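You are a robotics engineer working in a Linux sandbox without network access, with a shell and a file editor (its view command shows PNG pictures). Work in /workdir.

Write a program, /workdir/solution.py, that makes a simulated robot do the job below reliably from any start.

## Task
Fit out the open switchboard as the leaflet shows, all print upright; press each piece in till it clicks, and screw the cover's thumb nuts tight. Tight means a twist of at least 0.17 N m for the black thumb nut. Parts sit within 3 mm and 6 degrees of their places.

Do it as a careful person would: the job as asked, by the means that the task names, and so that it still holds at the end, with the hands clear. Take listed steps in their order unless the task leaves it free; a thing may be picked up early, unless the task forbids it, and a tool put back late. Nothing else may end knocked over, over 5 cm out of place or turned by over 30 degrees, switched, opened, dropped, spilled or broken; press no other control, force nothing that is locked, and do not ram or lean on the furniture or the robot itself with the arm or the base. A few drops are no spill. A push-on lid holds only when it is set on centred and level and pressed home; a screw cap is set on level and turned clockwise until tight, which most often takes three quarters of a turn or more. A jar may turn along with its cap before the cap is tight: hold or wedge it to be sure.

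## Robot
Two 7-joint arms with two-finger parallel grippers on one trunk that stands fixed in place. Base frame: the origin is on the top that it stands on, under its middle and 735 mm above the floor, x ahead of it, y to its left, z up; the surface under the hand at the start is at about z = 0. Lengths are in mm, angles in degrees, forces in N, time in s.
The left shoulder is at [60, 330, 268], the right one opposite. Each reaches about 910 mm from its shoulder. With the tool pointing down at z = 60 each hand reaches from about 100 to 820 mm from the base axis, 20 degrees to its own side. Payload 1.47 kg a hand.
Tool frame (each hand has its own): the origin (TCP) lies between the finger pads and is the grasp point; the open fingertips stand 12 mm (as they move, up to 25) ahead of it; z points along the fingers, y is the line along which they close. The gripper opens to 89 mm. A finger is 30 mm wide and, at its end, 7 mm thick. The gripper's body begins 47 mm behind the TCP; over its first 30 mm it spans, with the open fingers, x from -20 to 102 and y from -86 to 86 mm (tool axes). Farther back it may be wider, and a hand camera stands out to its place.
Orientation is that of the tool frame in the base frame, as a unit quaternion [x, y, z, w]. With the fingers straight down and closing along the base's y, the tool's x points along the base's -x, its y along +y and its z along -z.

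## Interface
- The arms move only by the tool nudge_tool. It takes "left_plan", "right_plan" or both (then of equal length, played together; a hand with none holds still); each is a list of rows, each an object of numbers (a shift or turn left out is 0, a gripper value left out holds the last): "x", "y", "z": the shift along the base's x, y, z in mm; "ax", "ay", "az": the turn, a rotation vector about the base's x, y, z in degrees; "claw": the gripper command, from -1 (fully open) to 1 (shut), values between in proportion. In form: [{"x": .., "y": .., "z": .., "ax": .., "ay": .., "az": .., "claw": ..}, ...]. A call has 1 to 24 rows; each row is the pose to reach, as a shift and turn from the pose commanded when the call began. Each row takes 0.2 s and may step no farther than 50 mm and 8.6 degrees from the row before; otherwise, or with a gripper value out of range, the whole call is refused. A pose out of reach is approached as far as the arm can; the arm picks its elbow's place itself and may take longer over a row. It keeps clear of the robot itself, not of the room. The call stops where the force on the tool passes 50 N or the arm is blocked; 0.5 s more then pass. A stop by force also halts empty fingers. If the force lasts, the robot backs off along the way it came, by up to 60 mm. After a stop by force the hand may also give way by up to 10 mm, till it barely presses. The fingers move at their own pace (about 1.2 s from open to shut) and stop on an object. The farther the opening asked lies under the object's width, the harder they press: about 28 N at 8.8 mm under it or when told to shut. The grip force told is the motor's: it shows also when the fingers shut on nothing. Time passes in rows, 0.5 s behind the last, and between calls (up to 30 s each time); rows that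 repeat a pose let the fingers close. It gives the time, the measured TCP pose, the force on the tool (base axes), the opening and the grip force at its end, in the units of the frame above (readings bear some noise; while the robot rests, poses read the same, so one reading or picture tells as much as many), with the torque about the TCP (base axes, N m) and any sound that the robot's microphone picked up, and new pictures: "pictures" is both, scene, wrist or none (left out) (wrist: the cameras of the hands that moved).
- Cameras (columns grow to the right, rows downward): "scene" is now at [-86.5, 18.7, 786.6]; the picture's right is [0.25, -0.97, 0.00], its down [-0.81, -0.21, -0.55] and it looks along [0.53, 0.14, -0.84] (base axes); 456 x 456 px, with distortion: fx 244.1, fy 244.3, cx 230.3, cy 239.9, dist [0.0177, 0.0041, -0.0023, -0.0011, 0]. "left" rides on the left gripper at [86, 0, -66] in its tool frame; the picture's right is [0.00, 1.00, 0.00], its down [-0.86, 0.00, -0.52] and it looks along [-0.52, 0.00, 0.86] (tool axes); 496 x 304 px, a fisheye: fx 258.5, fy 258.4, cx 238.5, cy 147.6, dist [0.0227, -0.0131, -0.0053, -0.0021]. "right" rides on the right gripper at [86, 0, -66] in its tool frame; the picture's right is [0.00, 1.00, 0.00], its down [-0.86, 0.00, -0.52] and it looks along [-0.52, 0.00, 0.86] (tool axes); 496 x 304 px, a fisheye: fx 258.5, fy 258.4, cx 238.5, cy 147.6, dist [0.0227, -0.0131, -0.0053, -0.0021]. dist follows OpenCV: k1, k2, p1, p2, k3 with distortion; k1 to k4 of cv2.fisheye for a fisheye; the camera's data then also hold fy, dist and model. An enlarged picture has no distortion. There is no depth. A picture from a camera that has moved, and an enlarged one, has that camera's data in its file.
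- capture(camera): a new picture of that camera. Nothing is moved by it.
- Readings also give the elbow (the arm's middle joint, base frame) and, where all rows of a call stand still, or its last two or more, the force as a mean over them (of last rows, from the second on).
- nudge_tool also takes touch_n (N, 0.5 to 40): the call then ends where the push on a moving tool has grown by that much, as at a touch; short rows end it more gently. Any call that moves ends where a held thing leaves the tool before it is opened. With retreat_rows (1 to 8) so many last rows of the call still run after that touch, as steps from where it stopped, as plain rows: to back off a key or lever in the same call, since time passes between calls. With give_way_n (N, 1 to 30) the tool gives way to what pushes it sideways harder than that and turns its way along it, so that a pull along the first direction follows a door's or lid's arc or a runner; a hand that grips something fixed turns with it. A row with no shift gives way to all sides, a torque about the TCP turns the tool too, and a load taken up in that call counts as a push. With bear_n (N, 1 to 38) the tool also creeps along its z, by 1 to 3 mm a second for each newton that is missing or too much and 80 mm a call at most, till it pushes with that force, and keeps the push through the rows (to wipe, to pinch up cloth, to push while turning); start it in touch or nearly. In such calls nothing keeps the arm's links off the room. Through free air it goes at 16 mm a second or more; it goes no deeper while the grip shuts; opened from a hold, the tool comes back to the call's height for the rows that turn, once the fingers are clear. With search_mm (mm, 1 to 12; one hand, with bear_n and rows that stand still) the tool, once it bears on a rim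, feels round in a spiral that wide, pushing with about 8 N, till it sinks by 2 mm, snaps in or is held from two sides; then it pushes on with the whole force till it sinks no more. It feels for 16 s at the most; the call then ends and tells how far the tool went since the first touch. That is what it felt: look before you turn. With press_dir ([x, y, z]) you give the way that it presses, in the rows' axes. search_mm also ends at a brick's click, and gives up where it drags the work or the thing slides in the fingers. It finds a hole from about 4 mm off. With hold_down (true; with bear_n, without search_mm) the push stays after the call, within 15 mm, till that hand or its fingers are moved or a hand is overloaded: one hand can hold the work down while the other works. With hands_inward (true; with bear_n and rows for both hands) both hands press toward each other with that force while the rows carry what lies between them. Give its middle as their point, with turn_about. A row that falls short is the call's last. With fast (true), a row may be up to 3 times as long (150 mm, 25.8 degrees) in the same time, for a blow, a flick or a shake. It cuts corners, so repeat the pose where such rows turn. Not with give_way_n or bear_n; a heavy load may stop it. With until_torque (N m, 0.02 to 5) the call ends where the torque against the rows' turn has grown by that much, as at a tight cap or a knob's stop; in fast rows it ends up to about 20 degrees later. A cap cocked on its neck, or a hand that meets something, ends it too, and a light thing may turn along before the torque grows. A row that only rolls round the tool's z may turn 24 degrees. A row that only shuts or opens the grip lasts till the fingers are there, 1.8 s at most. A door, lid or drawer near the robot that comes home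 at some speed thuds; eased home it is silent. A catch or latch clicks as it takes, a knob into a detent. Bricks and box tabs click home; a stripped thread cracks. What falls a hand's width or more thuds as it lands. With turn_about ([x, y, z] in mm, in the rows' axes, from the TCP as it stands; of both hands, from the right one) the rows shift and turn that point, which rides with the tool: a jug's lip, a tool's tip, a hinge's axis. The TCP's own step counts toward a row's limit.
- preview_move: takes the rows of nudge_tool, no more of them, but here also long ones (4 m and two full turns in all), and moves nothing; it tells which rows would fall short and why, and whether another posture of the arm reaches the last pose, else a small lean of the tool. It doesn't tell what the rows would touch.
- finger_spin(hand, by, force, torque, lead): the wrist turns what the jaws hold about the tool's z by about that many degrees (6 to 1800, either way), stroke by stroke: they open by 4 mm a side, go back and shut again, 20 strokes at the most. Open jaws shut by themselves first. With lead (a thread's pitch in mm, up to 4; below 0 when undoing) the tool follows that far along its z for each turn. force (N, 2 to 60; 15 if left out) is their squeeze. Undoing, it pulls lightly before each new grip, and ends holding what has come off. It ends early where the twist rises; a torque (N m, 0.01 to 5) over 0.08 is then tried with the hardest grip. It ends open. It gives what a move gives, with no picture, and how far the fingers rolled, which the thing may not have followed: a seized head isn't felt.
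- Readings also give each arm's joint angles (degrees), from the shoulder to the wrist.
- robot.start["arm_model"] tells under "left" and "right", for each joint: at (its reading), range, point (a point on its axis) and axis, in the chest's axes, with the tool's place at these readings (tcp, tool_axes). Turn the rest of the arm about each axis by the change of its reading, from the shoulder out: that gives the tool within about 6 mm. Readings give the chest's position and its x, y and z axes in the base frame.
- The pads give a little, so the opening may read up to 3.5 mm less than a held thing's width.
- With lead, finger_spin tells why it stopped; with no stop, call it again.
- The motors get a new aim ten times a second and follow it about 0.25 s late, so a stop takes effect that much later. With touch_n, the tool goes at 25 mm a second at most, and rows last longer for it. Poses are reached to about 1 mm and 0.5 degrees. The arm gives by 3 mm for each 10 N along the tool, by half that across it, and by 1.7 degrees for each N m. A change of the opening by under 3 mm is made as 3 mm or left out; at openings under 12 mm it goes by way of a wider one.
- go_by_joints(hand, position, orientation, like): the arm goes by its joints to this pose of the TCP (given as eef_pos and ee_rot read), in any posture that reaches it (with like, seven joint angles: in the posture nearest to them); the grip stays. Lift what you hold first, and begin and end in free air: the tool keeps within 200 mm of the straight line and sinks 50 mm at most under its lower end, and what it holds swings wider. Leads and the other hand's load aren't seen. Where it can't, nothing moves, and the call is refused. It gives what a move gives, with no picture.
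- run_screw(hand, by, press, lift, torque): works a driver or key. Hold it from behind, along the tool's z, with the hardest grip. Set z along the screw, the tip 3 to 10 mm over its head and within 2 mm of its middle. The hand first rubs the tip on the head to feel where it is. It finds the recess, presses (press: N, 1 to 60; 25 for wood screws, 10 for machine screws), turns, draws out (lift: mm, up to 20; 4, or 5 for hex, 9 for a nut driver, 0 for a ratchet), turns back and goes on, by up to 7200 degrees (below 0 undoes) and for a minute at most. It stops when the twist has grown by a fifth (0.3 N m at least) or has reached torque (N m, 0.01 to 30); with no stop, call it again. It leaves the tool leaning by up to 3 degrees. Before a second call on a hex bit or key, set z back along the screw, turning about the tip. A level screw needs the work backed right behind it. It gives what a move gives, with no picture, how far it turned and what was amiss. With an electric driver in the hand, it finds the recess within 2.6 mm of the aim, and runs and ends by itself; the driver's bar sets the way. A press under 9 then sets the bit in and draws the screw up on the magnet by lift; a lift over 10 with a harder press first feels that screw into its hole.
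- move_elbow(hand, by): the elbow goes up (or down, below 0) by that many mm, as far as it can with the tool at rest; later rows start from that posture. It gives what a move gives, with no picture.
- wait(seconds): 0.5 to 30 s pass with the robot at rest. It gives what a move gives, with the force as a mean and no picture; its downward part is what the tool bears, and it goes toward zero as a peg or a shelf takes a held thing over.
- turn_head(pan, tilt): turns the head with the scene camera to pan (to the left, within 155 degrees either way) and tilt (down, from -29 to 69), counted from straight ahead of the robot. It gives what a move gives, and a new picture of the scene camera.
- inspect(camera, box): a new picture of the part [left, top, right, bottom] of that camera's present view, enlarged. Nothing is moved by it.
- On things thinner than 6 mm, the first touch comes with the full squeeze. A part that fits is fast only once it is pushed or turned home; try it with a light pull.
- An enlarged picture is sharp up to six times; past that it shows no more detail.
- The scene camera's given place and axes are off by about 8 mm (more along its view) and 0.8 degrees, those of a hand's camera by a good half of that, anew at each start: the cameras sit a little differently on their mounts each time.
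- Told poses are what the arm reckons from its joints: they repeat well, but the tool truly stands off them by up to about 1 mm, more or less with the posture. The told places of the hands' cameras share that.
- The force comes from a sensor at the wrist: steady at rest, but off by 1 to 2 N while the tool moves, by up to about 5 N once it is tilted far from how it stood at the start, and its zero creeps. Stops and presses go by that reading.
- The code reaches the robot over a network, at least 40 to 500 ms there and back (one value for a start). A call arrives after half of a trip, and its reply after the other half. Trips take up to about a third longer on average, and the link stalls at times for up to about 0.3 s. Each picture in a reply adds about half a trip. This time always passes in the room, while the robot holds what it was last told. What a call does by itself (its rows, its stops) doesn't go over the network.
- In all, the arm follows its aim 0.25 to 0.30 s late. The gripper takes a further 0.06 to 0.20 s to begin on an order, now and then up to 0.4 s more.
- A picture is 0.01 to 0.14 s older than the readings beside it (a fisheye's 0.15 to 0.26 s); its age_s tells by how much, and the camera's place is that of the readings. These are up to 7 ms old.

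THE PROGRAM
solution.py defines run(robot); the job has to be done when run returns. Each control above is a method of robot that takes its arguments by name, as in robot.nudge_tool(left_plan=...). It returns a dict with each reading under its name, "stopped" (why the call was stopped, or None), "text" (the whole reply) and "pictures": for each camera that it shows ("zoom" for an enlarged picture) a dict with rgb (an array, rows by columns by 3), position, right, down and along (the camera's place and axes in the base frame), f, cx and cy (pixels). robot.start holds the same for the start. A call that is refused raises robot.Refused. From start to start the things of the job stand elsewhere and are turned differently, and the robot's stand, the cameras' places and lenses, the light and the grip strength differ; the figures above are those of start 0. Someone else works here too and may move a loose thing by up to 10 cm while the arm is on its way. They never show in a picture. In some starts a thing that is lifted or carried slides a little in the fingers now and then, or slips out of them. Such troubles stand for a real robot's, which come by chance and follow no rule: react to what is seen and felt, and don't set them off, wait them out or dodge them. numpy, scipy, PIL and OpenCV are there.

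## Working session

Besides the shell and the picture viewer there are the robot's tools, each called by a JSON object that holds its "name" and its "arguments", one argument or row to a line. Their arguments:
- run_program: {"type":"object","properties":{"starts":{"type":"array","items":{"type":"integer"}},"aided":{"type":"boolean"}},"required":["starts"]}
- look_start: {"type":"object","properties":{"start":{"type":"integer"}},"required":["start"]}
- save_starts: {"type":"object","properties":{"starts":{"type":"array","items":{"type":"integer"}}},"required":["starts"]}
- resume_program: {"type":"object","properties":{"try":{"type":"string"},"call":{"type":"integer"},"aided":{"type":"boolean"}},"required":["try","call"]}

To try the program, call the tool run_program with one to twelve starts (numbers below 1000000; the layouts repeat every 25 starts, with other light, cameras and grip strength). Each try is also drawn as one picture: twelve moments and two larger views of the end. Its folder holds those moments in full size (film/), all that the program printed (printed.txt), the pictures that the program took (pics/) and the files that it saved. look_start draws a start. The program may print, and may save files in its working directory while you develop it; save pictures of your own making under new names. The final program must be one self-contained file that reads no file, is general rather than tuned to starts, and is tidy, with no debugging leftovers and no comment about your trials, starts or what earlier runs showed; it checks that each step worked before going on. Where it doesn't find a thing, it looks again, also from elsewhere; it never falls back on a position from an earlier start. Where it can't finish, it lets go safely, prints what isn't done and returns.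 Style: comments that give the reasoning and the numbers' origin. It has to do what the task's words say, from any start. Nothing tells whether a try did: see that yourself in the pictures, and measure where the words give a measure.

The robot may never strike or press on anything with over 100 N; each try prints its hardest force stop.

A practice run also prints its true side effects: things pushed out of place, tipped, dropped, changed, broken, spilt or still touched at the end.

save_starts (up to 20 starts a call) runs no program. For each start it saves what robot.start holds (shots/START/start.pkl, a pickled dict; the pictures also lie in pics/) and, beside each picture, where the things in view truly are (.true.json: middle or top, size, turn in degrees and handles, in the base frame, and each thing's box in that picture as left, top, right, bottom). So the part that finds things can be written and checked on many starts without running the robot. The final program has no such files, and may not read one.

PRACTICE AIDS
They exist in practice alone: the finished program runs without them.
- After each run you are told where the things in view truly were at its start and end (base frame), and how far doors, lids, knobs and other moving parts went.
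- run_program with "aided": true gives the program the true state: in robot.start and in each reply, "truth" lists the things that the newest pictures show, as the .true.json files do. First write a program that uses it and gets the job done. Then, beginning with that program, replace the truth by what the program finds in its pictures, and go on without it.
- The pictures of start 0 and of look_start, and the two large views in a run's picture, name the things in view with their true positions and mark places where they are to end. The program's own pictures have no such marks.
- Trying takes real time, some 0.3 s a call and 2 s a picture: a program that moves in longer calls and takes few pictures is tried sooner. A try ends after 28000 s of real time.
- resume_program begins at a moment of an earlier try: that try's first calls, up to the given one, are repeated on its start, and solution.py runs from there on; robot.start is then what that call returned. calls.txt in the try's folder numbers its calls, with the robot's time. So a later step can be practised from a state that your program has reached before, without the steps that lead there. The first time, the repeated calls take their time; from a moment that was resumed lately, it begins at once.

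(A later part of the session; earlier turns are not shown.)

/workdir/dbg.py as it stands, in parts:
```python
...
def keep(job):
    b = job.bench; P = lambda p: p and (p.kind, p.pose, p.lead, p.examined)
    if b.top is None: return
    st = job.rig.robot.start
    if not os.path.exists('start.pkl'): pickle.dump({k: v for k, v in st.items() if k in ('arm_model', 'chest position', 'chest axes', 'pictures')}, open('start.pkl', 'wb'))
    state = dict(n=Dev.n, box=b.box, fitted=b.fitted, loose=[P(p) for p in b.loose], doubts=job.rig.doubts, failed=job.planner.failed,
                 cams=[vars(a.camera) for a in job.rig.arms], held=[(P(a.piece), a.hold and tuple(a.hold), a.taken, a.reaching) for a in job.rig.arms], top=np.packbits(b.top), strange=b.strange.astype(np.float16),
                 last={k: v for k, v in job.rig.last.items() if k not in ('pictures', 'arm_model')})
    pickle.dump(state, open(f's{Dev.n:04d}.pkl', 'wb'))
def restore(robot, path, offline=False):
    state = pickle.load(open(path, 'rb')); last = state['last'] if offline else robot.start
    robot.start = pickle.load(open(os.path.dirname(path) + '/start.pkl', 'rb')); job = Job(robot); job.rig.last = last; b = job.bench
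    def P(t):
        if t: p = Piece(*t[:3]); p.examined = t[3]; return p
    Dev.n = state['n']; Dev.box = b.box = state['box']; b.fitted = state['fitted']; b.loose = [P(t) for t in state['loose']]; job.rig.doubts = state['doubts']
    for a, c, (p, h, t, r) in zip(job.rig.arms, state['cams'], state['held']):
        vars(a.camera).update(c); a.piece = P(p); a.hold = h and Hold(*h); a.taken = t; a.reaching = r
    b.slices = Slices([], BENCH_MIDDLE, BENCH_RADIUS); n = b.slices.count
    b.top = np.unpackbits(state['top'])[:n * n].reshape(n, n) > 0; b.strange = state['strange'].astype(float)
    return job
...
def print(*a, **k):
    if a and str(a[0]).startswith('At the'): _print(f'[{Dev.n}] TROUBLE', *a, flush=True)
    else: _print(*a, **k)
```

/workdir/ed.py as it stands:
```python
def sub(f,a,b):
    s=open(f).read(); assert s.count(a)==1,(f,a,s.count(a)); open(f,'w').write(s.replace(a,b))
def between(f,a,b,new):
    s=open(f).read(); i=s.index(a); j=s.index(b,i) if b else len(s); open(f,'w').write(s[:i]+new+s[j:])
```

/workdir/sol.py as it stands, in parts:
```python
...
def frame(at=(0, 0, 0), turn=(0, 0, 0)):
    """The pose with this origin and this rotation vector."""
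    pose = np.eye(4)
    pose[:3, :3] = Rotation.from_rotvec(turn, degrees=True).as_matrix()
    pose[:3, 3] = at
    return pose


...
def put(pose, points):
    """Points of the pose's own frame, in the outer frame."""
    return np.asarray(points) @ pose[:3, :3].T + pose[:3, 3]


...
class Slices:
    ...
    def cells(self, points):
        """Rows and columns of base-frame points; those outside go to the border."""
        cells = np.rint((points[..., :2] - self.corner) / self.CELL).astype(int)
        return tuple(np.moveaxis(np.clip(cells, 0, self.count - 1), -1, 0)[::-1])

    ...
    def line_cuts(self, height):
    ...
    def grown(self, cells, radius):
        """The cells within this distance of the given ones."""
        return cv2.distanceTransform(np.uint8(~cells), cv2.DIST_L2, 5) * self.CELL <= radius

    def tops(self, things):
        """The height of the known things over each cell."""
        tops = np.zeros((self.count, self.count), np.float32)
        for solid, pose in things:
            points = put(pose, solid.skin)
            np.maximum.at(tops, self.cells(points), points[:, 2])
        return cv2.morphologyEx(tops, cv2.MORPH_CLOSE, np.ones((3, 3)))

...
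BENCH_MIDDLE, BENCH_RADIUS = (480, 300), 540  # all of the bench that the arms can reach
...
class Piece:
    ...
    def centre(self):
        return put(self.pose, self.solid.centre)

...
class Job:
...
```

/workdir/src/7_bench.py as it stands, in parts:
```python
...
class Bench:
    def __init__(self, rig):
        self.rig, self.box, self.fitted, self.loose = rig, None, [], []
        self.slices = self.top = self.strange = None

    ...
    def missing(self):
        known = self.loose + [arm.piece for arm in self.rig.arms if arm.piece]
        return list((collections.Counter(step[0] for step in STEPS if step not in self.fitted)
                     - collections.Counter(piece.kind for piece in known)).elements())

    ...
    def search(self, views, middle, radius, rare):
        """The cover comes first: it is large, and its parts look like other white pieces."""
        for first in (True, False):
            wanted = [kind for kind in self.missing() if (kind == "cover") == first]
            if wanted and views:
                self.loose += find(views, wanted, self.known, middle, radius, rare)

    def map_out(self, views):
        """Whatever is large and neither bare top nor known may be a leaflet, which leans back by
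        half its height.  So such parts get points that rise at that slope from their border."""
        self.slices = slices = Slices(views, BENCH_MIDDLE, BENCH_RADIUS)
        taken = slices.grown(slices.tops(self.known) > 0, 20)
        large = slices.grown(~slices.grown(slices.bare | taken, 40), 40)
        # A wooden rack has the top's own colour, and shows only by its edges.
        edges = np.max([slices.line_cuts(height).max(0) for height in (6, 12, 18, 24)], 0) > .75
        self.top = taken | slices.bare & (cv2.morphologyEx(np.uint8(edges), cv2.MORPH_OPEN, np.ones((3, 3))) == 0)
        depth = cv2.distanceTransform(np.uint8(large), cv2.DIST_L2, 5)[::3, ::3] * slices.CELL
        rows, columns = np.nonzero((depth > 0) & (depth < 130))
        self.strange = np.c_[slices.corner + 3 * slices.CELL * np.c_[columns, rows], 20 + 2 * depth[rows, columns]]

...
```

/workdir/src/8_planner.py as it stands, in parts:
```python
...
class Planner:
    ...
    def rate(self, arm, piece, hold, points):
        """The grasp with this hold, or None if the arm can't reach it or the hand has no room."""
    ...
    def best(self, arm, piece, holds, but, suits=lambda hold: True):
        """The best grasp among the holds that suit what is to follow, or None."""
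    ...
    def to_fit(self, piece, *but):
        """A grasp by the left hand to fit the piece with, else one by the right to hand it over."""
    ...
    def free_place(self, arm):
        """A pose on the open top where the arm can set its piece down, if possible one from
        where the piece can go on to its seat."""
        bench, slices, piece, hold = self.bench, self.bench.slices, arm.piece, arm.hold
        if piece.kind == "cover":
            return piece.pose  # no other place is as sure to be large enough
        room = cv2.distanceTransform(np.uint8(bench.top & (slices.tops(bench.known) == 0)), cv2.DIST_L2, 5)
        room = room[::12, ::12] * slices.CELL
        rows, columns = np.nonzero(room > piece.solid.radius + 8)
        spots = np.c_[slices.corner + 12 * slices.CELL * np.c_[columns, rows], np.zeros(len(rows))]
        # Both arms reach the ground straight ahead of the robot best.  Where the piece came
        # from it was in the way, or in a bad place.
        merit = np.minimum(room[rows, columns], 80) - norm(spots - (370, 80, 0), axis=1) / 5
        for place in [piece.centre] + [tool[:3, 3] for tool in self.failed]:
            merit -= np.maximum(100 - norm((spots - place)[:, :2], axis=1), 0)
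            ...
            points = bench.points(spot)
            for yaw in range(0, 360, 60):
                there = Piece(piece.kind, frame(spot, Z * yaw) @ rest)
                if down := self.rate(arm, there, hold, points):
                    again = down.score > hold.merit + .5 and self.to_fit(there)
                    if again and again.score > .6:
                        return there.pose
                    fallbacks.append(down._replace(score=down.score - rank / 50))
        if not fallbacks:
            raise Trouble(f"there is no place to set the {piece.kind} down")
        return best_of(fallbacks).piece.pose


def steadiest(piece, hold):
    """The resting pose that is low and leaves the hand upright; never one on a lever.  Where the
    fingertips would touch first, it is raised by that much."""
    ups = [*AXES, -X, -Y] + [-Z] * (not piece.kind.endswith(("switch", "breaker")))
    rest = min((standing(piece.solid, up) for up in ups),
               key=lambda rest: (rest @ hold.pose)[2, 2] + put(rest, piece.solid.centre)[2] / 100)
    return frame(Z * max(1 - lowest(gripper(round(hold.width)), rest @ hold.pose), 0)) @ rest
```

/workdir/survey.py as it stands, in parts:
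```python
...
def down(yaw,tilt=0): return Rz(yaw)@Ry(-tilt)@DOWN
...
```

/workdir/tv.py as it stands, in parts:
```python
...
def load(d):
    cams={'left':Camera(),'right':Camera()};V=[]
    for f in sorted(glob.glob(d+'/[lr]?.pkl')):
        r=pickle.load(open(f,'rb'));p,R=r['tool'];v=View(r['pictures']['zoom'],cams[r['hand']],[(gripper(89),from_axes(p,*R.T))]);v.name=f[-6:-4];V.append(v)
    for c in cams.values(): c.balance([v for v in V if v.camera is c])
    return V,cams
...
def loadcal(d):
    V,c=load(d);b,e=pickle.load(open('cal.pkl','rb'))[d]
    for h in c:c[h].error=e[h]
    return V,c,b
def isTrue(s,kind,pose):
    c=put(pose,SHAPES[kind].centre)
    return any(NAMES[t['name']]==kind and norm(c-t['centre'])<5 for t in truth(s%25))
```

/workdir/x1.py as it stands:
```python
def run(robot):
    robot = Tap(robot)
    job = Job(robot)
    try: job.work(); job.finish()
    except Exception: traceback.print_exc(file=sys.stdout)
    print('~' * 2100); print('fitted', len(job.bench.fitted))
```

```bash
cd /workdir && python3 - <<'E'
from ed import *
B='src/7_bench.py'
between(B,'        taken = slices.grown','        depth = cv2','''        taken = slices.grown(slices.tops(self.known) > 0, 20)
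        self.top = slices.bare | taken
        # A low wooden rack has the top's own colour, and shows only by its edges.
        edges = np.max([slices.line_cuts(height).max(0) for height in (6, 12, 18)], 0) > .75
        self.rough = cv2.blur(np.float32(edges & ~taken), (45, 45))
        large = slices.grown(~slices.grown(self.top, 40), 40)
''')
sub(B,'self.slices = self.top = self.strange = None','self.slices = self.top = self.rough = self.strange = None')
P='src/8_planner.py'
between(P,'        room = cv2.distanceTransform','        if not fallbacks:','''        room = cv2.distanceTransform(np.uint8(bench.top & (slices.tops(bench.known) == 0)), cv2.DIST_L2, 5) * slices.CELL
        rows, columns = 6 * np.array(np.nonzero(room[::6, ::6] > 28))
        spots = np.c_[slices.corner + slices.CELL * np.c_[columns, rows], np.zeros(len(rows))]
        # Both arms reach the ground straight ahead of the robot best.  Where the piece came
        # from it was in the way, or in a bad place.
        merit = np.minimum(room[rows, columns], 70) - 300 * bench.rough[rows, columns] \\
            - norm(spots - (370, 80, 0), axis=1) / 5
        for place in [piece.centre] + [tool[:3, 3] for tool in self.failed]:
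            merit -= np.maximum(100 - norm((spots - place)[:, :2], axis=1), 0)
        rest, fallbacks = steadiest(piece, hold), []
        for rank in range(min(len(spots), 60)):
            if rank > 20 and fallbacks:
                break
            spot = spots[merit.argmax()]
            merit -= np.maximum(150 - 4 * norm(spots - spot, axis=1), 0)  # the next try is elsewhere
            points = bench.points(spot)
            for yaw in range(0, 360, 45):
                there = Piece(piece.kind, frame(spot, Z * yaw) @ rest)
                if room[slices.cells(put(there.pose, piece.solid.skin))].min() > 15 \\
                        and (down := self.rate(arm, there, hold, points)):
                    again = down.score > hold.merit + .5 and self.to_fit(there)
                    if again and again.score > .6:
                        return there.pose
                    fallbacks.append(down._replace(score=down.score - rank / 50))
''')
sub('dbg.py',"strange=b.strange.astype(np.float16),","strange=b.strange.astype(np.float16), rough=np.uint8(b.rough*255),")
sub('dbg.py',"b.strange = state['strange'].astype(float)","b.strange = state['strange'].astype(float); b.rough = state.get('rough', b.top * 0) / 255")
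E
cat > t6b.py <<'E'
from tv import *
class R: pass
for s in map(int,sys.argv[1:]):
    rb=R(); rb.start=pickle.load(open(f'shots/{s}/start.pkl','rb'))
    job=Job(rb); b=job.bench
    V,c,b.box=loadcal(f'runs/012_start{s}' if s<12 else 'runs/011_start19')
    t=time.time();b.search(V,BENCH_MIDDLE,BENCH_RADIUS,False)
    print(s,f'{time.time()-t:.0f}s missing',b.missing(),'false',[(p.kind,p.centre.round()) for p in b.loose if p.kind not in('nut','blank') and not isTrue(s,p.kind,p.pose)],flush=True)
    pickle.dump([(p.kind,p.pose) for p in b.loose],open(f'v/found{s}.pkl','wb'))
E
./build.sh x1.py; export OMP_NUM_THREADS=1; (python3 t6b.py 0 1 2 3 4 5 19; python3 t14.py 0 1 2 3 4 5 19) > v/o1.txt 2>&1 & (python3 t6b.py 6 7 8 9 10 11; python3 t14.py 6 7 8 9 10 11) > v/o2.txt 2>&1; wait; cat v/o1.txt v/o2.txt
```

```text
0 15s missing [] false []
1 22s missing [] false []
2 14s missing [] false []
3 20s missing [] false []
4 17s missing [] false []
5 16s missing [] false []
19 17s missing [] false []
== 0 19s green bar r s0.3 0s; cartridge r s0.4 1s; MOVE green breaker r s2.0 [292. 224.]->[336.  60.] 1s; MOVE blue breaker l s1.6 [379. 240.]->[372.  84.] 1s; MOVE yellow breaker r s1.9 [312. 314.]->[372.  84.] 1s; MOVE nut l s1.0 [820. 368.]->[372.  84.] 3s; MOVE blank l s1.1 [714. 389.]->[384.  84.] 2s
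== 1 4s MOVE blue bar l s1.3 [698. 231.]->[504.  83.] 0s; MOVE green breaker r s2.0 [261. 227.]->[336.  60.] 0s; MOVE blank l s2.0 [644. 286.]->[384.  84.] 1s
== 2 4s MOVE blue bar l s1.3 [625. 242.]->[361.  60.] 0s; MOVE green breaker r s2.0 [256. 223.]->[360.  60.] 0s; MOVE yellow breaker r s2.0 [260. 302.]->[360.  84.] 0s; MOVE blank l s2.0 [627. 154.]->[372.  84.] 1s
== 3 6s MOVE blue bar l s0.5 [634. 294.]->[324. -13.] 1s; MOVE green bar l s0.9 [545. 244.]->[324. -13.] 0s; MOVE green breaker r s2.0 [267. 226.]->[360.  48.] 0s; MOVE blue breaker l s1.9 [427. 194.]->[372.  84.] 0s; MOVE nut l s0.6 [665. 476.]->[372.  84.] 3s; MOVE blank r s1.6 [ 19. 140.]->[372.  84.] 1s
== 4 3s MOVE blue bar l s1.3 [615. 151.]->[312. -85.] 0s; MOVE green bar l s1.3 [671. 252.]->[312. -85.] 0s; MOVE blank l s0.3 [839. 380.]->[372.  84.] 1s
== 5 9s MOVE green bar l s1.3 [644. 342.]->[ 288. -109.] 0s; MOVE cartridge l s2.0 [665. 279.]->[347.  36.] 1s; MOVE green breaker r s2.0 [280. 218.]->[384.  36.] 0s; MOVE yellow breaker r s2.0 [308. 259.]->[372.  84.] 0s; TROUBLE there is no room to take the nut [335. 352.   8.]; MOVE blank l s1.6 [709. 434.]->[384.  84.] 1s
== 19 9s blue bar r s0.8 0s; MOVE entry plate l s1.0 [777. 307.]->[528. 173.] 1s; MOVE main switch l s0.8 [376.  55.]->[565. 156.] 4s; MOVE green breaker r s2.0 [304. 219.]->[372.  24.] 0s; MOVE nut l s1.0 [821. 389.]->[372.  72.] 1s; MOVE blank l s2.0 [623. 265.]->[384.  72.] 1s
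6 16s missing [] false [('blue bar', array([ 113., -185.,    6.]))]
7 15s missing [] false []
8 20s missing [] false []
9 16s missing [] false [('blue bar', array([ 114., -184.,    6.]))]
10 19s missing [] false []
11 23s missing [] false []
== 6 24s MOVE blue bar l s1.4 [ 113. -185.]->[348.  60.] 2s; MOVE green bar l s1.3 [565. 222.]->[348.  71.] 1s; cartridge r s0.6 1s; MOVE green breaker r s2.0 [263. 251.]->[312.  96.] 1s; MOVE yellow breaker r s1.7 [306. 335.]->[372.  84.] 1s; MOVE blank l s1.1 [501. 160.]->[384.  84.] 5s; MOVE blank l s0.2 [629. 547.]->[384.  84.] 3s
== 7 6s MOVE blue bar l s1.3 [686. 225.]->[372.  83.] 0s; MOVE green bar l s1.3 [595. 147.]->[372.  83.] 0s; MOVE cartridge l s1.6 [558. 190.]->[287.  48.] 1s; MOVE blank l s2.0 [614. 248.]->[372.  84.] 1s
== 8 5s blue bar r s0.8 0s; MOVE green bar l s1.3 [636. 178.]->[528. 155.] 0s; MOVE green breaker r s2.0 [257. 245.]->[372.  36.] 0s; MOVE yellow breaker r s2.0 [298. 297.]->[372.  36.] 0s; MOVE yellow breaker l s1.5 [382. 244.]->[384.  48.] 0s; MOVE blank l s2.0 [601. 283.]->[396.  48.] 2s; MOVE blank r s2.0 [ 18. 141.]->[384.  48.] 0s
== 9 9s MOVE blue bar l s1.4 [ 114. -184.]->[420. -12.] 2s; MOVE green bar l s1.2 [622. 266.]->[420.  -1.] 0s; MOVE entry plate l s1.4 [828. 358.]->[420. -12.] 2s; cartridge r s0.3 1s; MOVE yellow breaker l s2.0 [330. 295.]->[372.  84.] 0s
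== 10 7s MOVE green bar l s1.3 [655. 279.]->[389. -43.] 0s; MOVE entry plate l s0.9 [792. 289.]->[252. 144.] 2s; cartridge r s0.7 0s; MOVE green breaker r s2.0 [284. 228.]->[348.  60.] 0s; MOVE yellow breaker r s2.0 [301. 296.]->[372.  84.] 0s; MOVE nut l s1.0 [320. 394.]->[372.  84.] 1s; MOVE blank l s2.0 [751. 426.]->[384.  84.] 1s
== 11 17s MOVE blue breaker for blue bar l s1.9 [422. 143.]->[312. -72.] 3s; MOVE blue breaker for blue bar l s2.0 [532.  94.]->[360.  24.] 2s; MOVE green bar for blue bar l s1.3 [565. 154.]->[425. 137.] 1s; MOVE green bar for blue bar l s1.3 [432. 144.]->[528. 107.] 2s; MOVE green bar for blue bar l s1.3 [528.  96.]->[425. 137.] 2s; cartridge r s0.5 0s; MOVE green breaker r s2.0 [284. 199.]->[300.  84.] 0s; MOVE blank r s1.3 [  7. 152.]->[372.  84.] 3s; TROUBLE there is no room to take the blank [614. 542.   8.]
```

```bash
cd /workdir && wc -l src/*.py && ls runs
```

```text
   53 src/1_frames.py
  188 src/2_shapes.py
  343 src/3_vision.py
  190 src/4_finding.py
  273 src/5_arms.py
  109 src/6_holds.py
  182 src/7_bench.py
  144 src/8_planner.py
  280 src/9_job.py
 1762 total
002_start1
004_start0
005_start0
006_start1
006_start2
006_start25
006_start3
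006_start4
007_start2
008_start2
009_start7
010_start7
011_start19
012_start0
012_start1
012_start10
012_start11
012_start2
012_start3
012_start4
012_start5
012_start6
012_start7
012_start8
012_start9
013_start2
014_start0
014_start8
015_start8
016_start0
016_start2
016_start7
016_start8
017_start8
018_start0
018_start2
018_start8
019_start2
020_start2
021_start1
021_start3
021_start4
021_start8
022_start1
022_start3
022_start4
022_start6
023_start3
```

```bash
cd /workdir && cat src/1_frames.py src/2_shapes.py
```

```text
"""Fits out the switchboard as its leaflet shows.

Both hand cameras are calibrated on the switchboard itself, then every piece is found by
fitting its measured shape to the pictures.  The left hand fits all pieces from above.  A piece
that lies on its side is picked by the right hand and handed over; one that is out of reach or
hemmed in is first moved to a free spot.  Lengths are in mm, angles in degrees, forces in N.
"""
import collections
import functools
import itertools

import cv2
import numpy as np
from numpy.linalg import inv, norm
from scipy.optimize import least_squares
from scipy.spatial.distance import cdist
from scipy.spatial.transform import Rotation

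# ---------------------------------------------------------------------------------------------
# Frames: a pose is a 4 x 4 matrix.
# ---------------------------------------------------------------------------------------------
AXES = X, Y, Z = np.eye(3)


def frame(at=(0, 0, 0), turn=(0, 0, 0)):
    """The pose with this origin and this rotation vector."""
    pose = np.eye(4)
    pose[:3, :3] = Rotation.from_rotvec(turn, degrees=True).as_matrix()
    pose[:3, 3] = at
    return pose


def from_axes(at, x, y, z):
    return np.vstack([np.column_stack([x, y, z, at]), [0, 0, 0, 1]]).astype(float)


def put(pose, points):
    """Points of the pose's own frame, in the outer frame."""
    return np.asarray(points) @ pose[:3, :3].T + pose[:3, 3]


def turned(pose, about, turn):
    """The pose turned about a point; point and rotation vector are in the outer frame."""
    return frame(about, turn) @ frame(-np.asarray(about)) @ pose


def turn_between(a, b):
    """The rotation vector, in the outer frame, that takes pose a to pose b."""
    return Rotation.from_matrix(b[:3, :3] @ a[:3, :3].T).as_rotvec(degrees=True)


def unit(v):
    return v / (norm(v, axis=-1, keepdims=True) + 1e-9)
# ---------------------------------------------------------------------------------------------
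# Shapes.  All sizes are measured from enlarged pictures, to about 0.2 mm.
# ---------------------------------------------------------------------------------------------
COLOURS = WOOD, WHITE, DARK, ORANGE, RED, YELLOW, GREEN, BLUE, KHAKI, RUST, METAL = range(11)


class Solid:
    """A shape made of blocks (colour, x0, x1, y0, y1, z0, z1), with an eighth entry for the
    axis of a round one.  A later block paints over an earlier one, which makes labels."""

    def __init__(self, blocks, step=3.0):
        spans = np.array([block[1:7] for block in blocks], float).reshape(-1, 3, 2)
        self.mid, self.half = spans.mean(2), np.ptp(spans, axis=2) / 2
        self.paint = np.array([block[0] for block in blocks])
        self.radial = np.array([1 - AXES[b[7]] if len(b) > 7 else 0 * X for b in blocks])
        self.low, self.high = spans.min((0, 2)), spans.max((0, 2))
        self.centre, self.radius = (self.low + self.high) / 2, norm(self.high - self.low) / 2
        self.blocks, self.step = blocks, step

    def block_at(self, points):
        """The index of the last block that holds each point, or -1."""
        q = (points[:, None] - self.mid) / self.half
        inside = (abs(q) < 1).all(2) & (norm(q * self.radial, axis=2) < 1)
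        return np.where(inside, np.arange(len(self.mid)), -1).max(1)

    def _grid(self, block, fixed):
        """Points on a block with the given axes held at +-1, and the normals of those faces."""
        counts = np.ceil(2 * self.half[block] / self.step).astype(int)
        ticks = [[fixed[a]] if a in fixed else (np.arange(n) + .5) / n * 2 - 1
                 for a, n in enumerate(counts)]
        q = np.array(list(itertools.product(*ticks)), float)
        radial = self.radial[block]
        outward = unit(q * radial)
        q = q * (1 - radial) + outward * abs(q * radial).max(1, keepdims=True)
        normals = [outward if radial[a] else np.tile(AXES[a] * side, (len(q), 1))
                   for a, side in fixed.items()]
        return self.mid[block] + q * self.half[block], normals

    def faces(self):
        """Points on the outer faces: position, normal, colour and the area each stands for."""
        found = []
        for block, axis, side in itertools.product(range(len(self.mid)), range(3), (-1, 1)):
            p, (n,) = self._grid(block, {axis: side})
            area = 4 * self.half[block].prod() / self.half[block, axis] / len(p)
            bare = (self.block_at(p + .02 * n) < 0) & (self.block_at(p - .02 * n) == block)
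            found.append(np.c_[p, n, np.tile([self.paint[block], area], (len(p), 1))][bare])
        found = np.vstack(found)
        return found[:, :3], found[:, 3:6], found[:, 6].astype(int), found[:, 7]

    def edges(self):
        """Points on creases and colour borders: position and the two faces' normals."""
        found = []
        for block, a in itertools.product(range(len(self.mid)), range(3)):
            b = (a + 1) % 3
            if self.half[block, (a + 2) % 3] < .7 or self.radial[block, [a, b]].all():
                continue
            for sa, sb in itertools.product((-1, 1), repeat=2):
                p, (n, m) = self._grid(block, {a: sa, b: sb})
                around = np.array([self.block_at(p + .02 * (i * n + j * m))
                                   for i, j in ((-1, -1), (-1, 1), (1, -1), (1, 1))])
                around = np.sort(np.where(around < 0, -1, self.paint[around]), 0)
                filled = (around >= 0).sum(0)
                shows = (filled % 2 == 1) | (filled == 2) & (around[2] != around[3])
                # Only a ridge is seen from where one of its own faces is; the ray test
                # decides for the others.
                found.append(np.c_[p, n, m, filled == 1][shows])
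        found = np.vstack(found)
        return found[:, :3], found[:, 3:6], found[:, 6:9], found[:, 9] > 0

    def skin(self):
        return np.vstack([self.faces[0], self.edges[0]])

    def hides(self, points, eye):
        """Whether the solid lies between each point and the eye (both in its own frame)."""
        ray = (eye - points).astype(np.float32)
        start = (points + .4 * unit(ray)).astype(np.float32)
        half = self.half * (1 - .3 * self.radial)  # the square inside a round block
        enter, leave = 0., 1 - 30 / norm(ray, axis=1)[:, None]  # not the camera's own housing
        for a in range(3):
            pace = 1 / (ray[:, a, None] + 1e-6)
            middle = (self.mid[:, a].astype(np.float32) - start[:, a, None]) * pace
            spread = half[:, a].astype(np.float32) * abs(pace)
            enter, leave = np.maximum(enter, middle - spread), np.minimum(leave, middle + spread)
        return (enter < leave).any(1)

    def distance(self, points):
        """How far each point (in its own frame) is from the blocks; below 0 inside."""
        out = abs(points[:, None] - self.mid) - self.half
        return (norm(np.maximum(out, 0), axis=2) + np.minimum(out.max(2), 0)).min(1)


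def rod(colour, x, y, radius, z0, z1):
    return colour, x - radius, x + radius, y - radius, y + radius, z0, z1, 2


def module_body(half):
    """A rail module up to its shoulders.  The frames of all pieces have x along the rail, y
    towards the box's back wall and z up from their underside."""
    poles = (0,) if half < 10 else (-9, 9)
    return ([(WHITE, -half, half, -40, 40, 6, 44)]
            + [(WHITE, -half, half, 18 * s, 40 * s, 0, 6) for s in (-1, 1)]
            + [rod(METAL, x, y, 4, 43.7, 44) for x in poles for y in (-31, 31)])


def switch(half, colour):
    return Solid(module_body(half) + [
        (WHITE, -half, half, -22.4, 22.4, 44, 66),
        (colour, .7 - half, half - .7, 16.6, 21.7, 65.7, 66),
        (colour, 2.4 - half, half - 2.4, -16.7, -7.3, 66, 74.5)])


def surge_base():
    walls = [(WHITE, x0, x1, -20, 20, 22, 42) for x0, x1 in ((-17.8, -16), (-1.5, 1.5), (16, 17.8))]
    ends = [(WHITE, -17.8, 17.8, y0 * s, y1 * s, 22, top)
            for s in (-1, 1) for y0, y1, top in ((20, 40, 44), (20, 22.5, 56))]
    return Solid([(WHITE, -17.8, 17.8, -40, 40, 6, 22)] + walls + ends + module_body(17.8)[1:]
                 + [(ORANGE, -11.8, 11.8, -40, -39.7, 26.1, 36)])


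def terminal_bar(colour):
    return Solid([(colour, -32, 32, -5.5, 5.5, 0, 16.2), (METAL, -29.8, 29.8, -3.2, 3.2, 16.2, 21.1)])


STUDS = (-146.3, 45.6), (146.3, 45.6)
BOX_TOP, RAIL_TOP = 52.1, 11.5
SHAPES = {
    "blue bar": terminal_bar(BLUE),
    "green bar": terminal_bar(GREEN),
    "entry plate": Solid([(DARK, -40, 40, -2, 2, 0, 34.3)]
                         + [(DARK, x - 8, x + 8, -5, 5, 9.2, 25.2, 1) for x in (-21, 0, 21)], step=2),
    "main switch": switch(17.8, RED),
    "leakage switch": switch(17.8, DARK),
    "surge base": surge_base(),
    "cartridge": Solid([(ORANGE, -6.9, 6.9, -19.4, 19.4, 0, 49.8),
                        (GREEN, -4, 4, -5, 5, 49.5, 49.8)]),
    "green breaker": switch(8.8, GREEN),
    "blue breaker": switch(8.8, BLUE),
    "yellow breaker": switch(8.8, YELLOW),
    "cover": Solid([(WHITE, -162, 162, 23.5 * s, 93 * s, 0, 3) for s in (-1, 1)]
                   + [(WHITE, 128.5 * s, 162 * s, -23.5, 23.5, 0, 3) for s in (-1, 1)]
                   + [(WHITE, 45 * s, 95 * s, 56 * s, 64 * s, 3, 22) for s in (-1, 1)]
                   + [rod(METAL, x, y, 3.75, 2.7, 3) for x, y in STUDS]
                   + [rod(YELLOW, 110, -72, 7, 2.7, 3)], step=5),
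    "nut": Solid([rod(DARK, 0, 0, 12.5, 5, 17), rod(METAL, 0, 0, 6, 0, 5), rod(METAL, 0, 0, 3.2, 16.7, 17)], step=2),
    "blank": Solid([(WHITE, -8.5, 8.5, -22.4, 22.4, 0, 23), (WHITE, -8.5, 8.5, -26.3, 26.3, 8, 10)],
                   step=2),
}
BOX = Solid(
    [(WHITE, -162, 162, -93, 93, 0, 4), (WHITE, -162, 162, -93, -89, 4, BOX_TOP),
     (WHITE, -41, 41, 89, 93, 4, 17.5), (KHAKI, -127, 127, -17.5, 17.5, 4, RAIL_TOP)]
    + [block for s, colour in ((-1, BLUE), (1, GREEN)) for block in (
        (WHITE, 158 * s, 162 * s, -89, 89, 4, BOX_TOP),              # end wall
        (WHITE, 41 * s, 162 * s, 89, 93, 4, BOX_TOP),                # back wall beside the slot
        (WHITE, 35 * s, 46 * s, 93.6, 96.8, 17.5, BOX_TOP),          # the slot's guides
        (WHITE, 35 * s, 46 * s, 85.4, 88.5, 17.5, BOX_TOP),
        (WHITE, 127 * s, 133 * s, -20, 20, 4, 26.5),                 # the rail's end stop
        (WHITE, 49.6 * s, 120.5 * s, 55.7, 73.1, 4, 25.2),           # the bar's holder and its rim
        (colour, 49.6 * s, 120.5 * s, 55.7, 58, 25.2, 31.3),
        (colour, 49.6 * s, 120.5 * s, 70.8, 73.1, 25.2, 31.3),
        (colour, 49.6 * s, 52 * s, 58, 70.8, 25.2, 31.3),
        (colour, 118.1 * s, 120.5 * s, 58, 70.8, 25.2, 31.3),
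        rod(WHITE, 146.3 * s, 45.6, 6.5, 4, BOX_TOP),                # post and stud
        rod(METAL, 146.3 * s, 45.6, 3, BOX_TOP, 65.5),
        (METAL, 162 * s, 184 * s, -11, 11, 0, 3))],                  # the tab it is screwed down by
    step=5)


def fingertip(opening):
    """How far the fingertips stand ahead of the TCP: they swing on an arc as they close."""
    return 25 - .0029 * (opening - 22) ** 2


@functools.lru_cache(None)
def gripper(opening, sweep=0):
    """The hand in its tool frame, drawn out backwards by the way it comes along z."""
    inner, tip = opening / 2, fingertip(opening)
    blocks = [(-22, 28, -54, 54, -150, -47), (-53, 0, -18, 18, -118, -79),  # body, its rear box
              (28, 109, -14, 14, -98, -63), (-45, 45, -45, 45, -250, -150)]  # camera, wrist
    for s in (-1, 1):
        blocks += [(-15, 15, s * inner, s * (inner + 7), tip - 39, tip),             # pad
                   (-8, 8, s * (inner + 7), s * (inner + 13), tip - 43, tip - 7),    # its backing
                   (-12, 12, s * inner, s * (inner + 18), tip - 50, tip - 36),       # knuckle
                   (-12, 12, s * max(inner - 10, 0), s * (inner + 35), -70, tip - 47),  # links
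                   (-12, 12, 0, s * max(55, inner + 45), -90, tip - 58)]
    return Solid([(DARK, *b[:4], b[4] - sweep, b[5]) for b in blocks], step=6)
```

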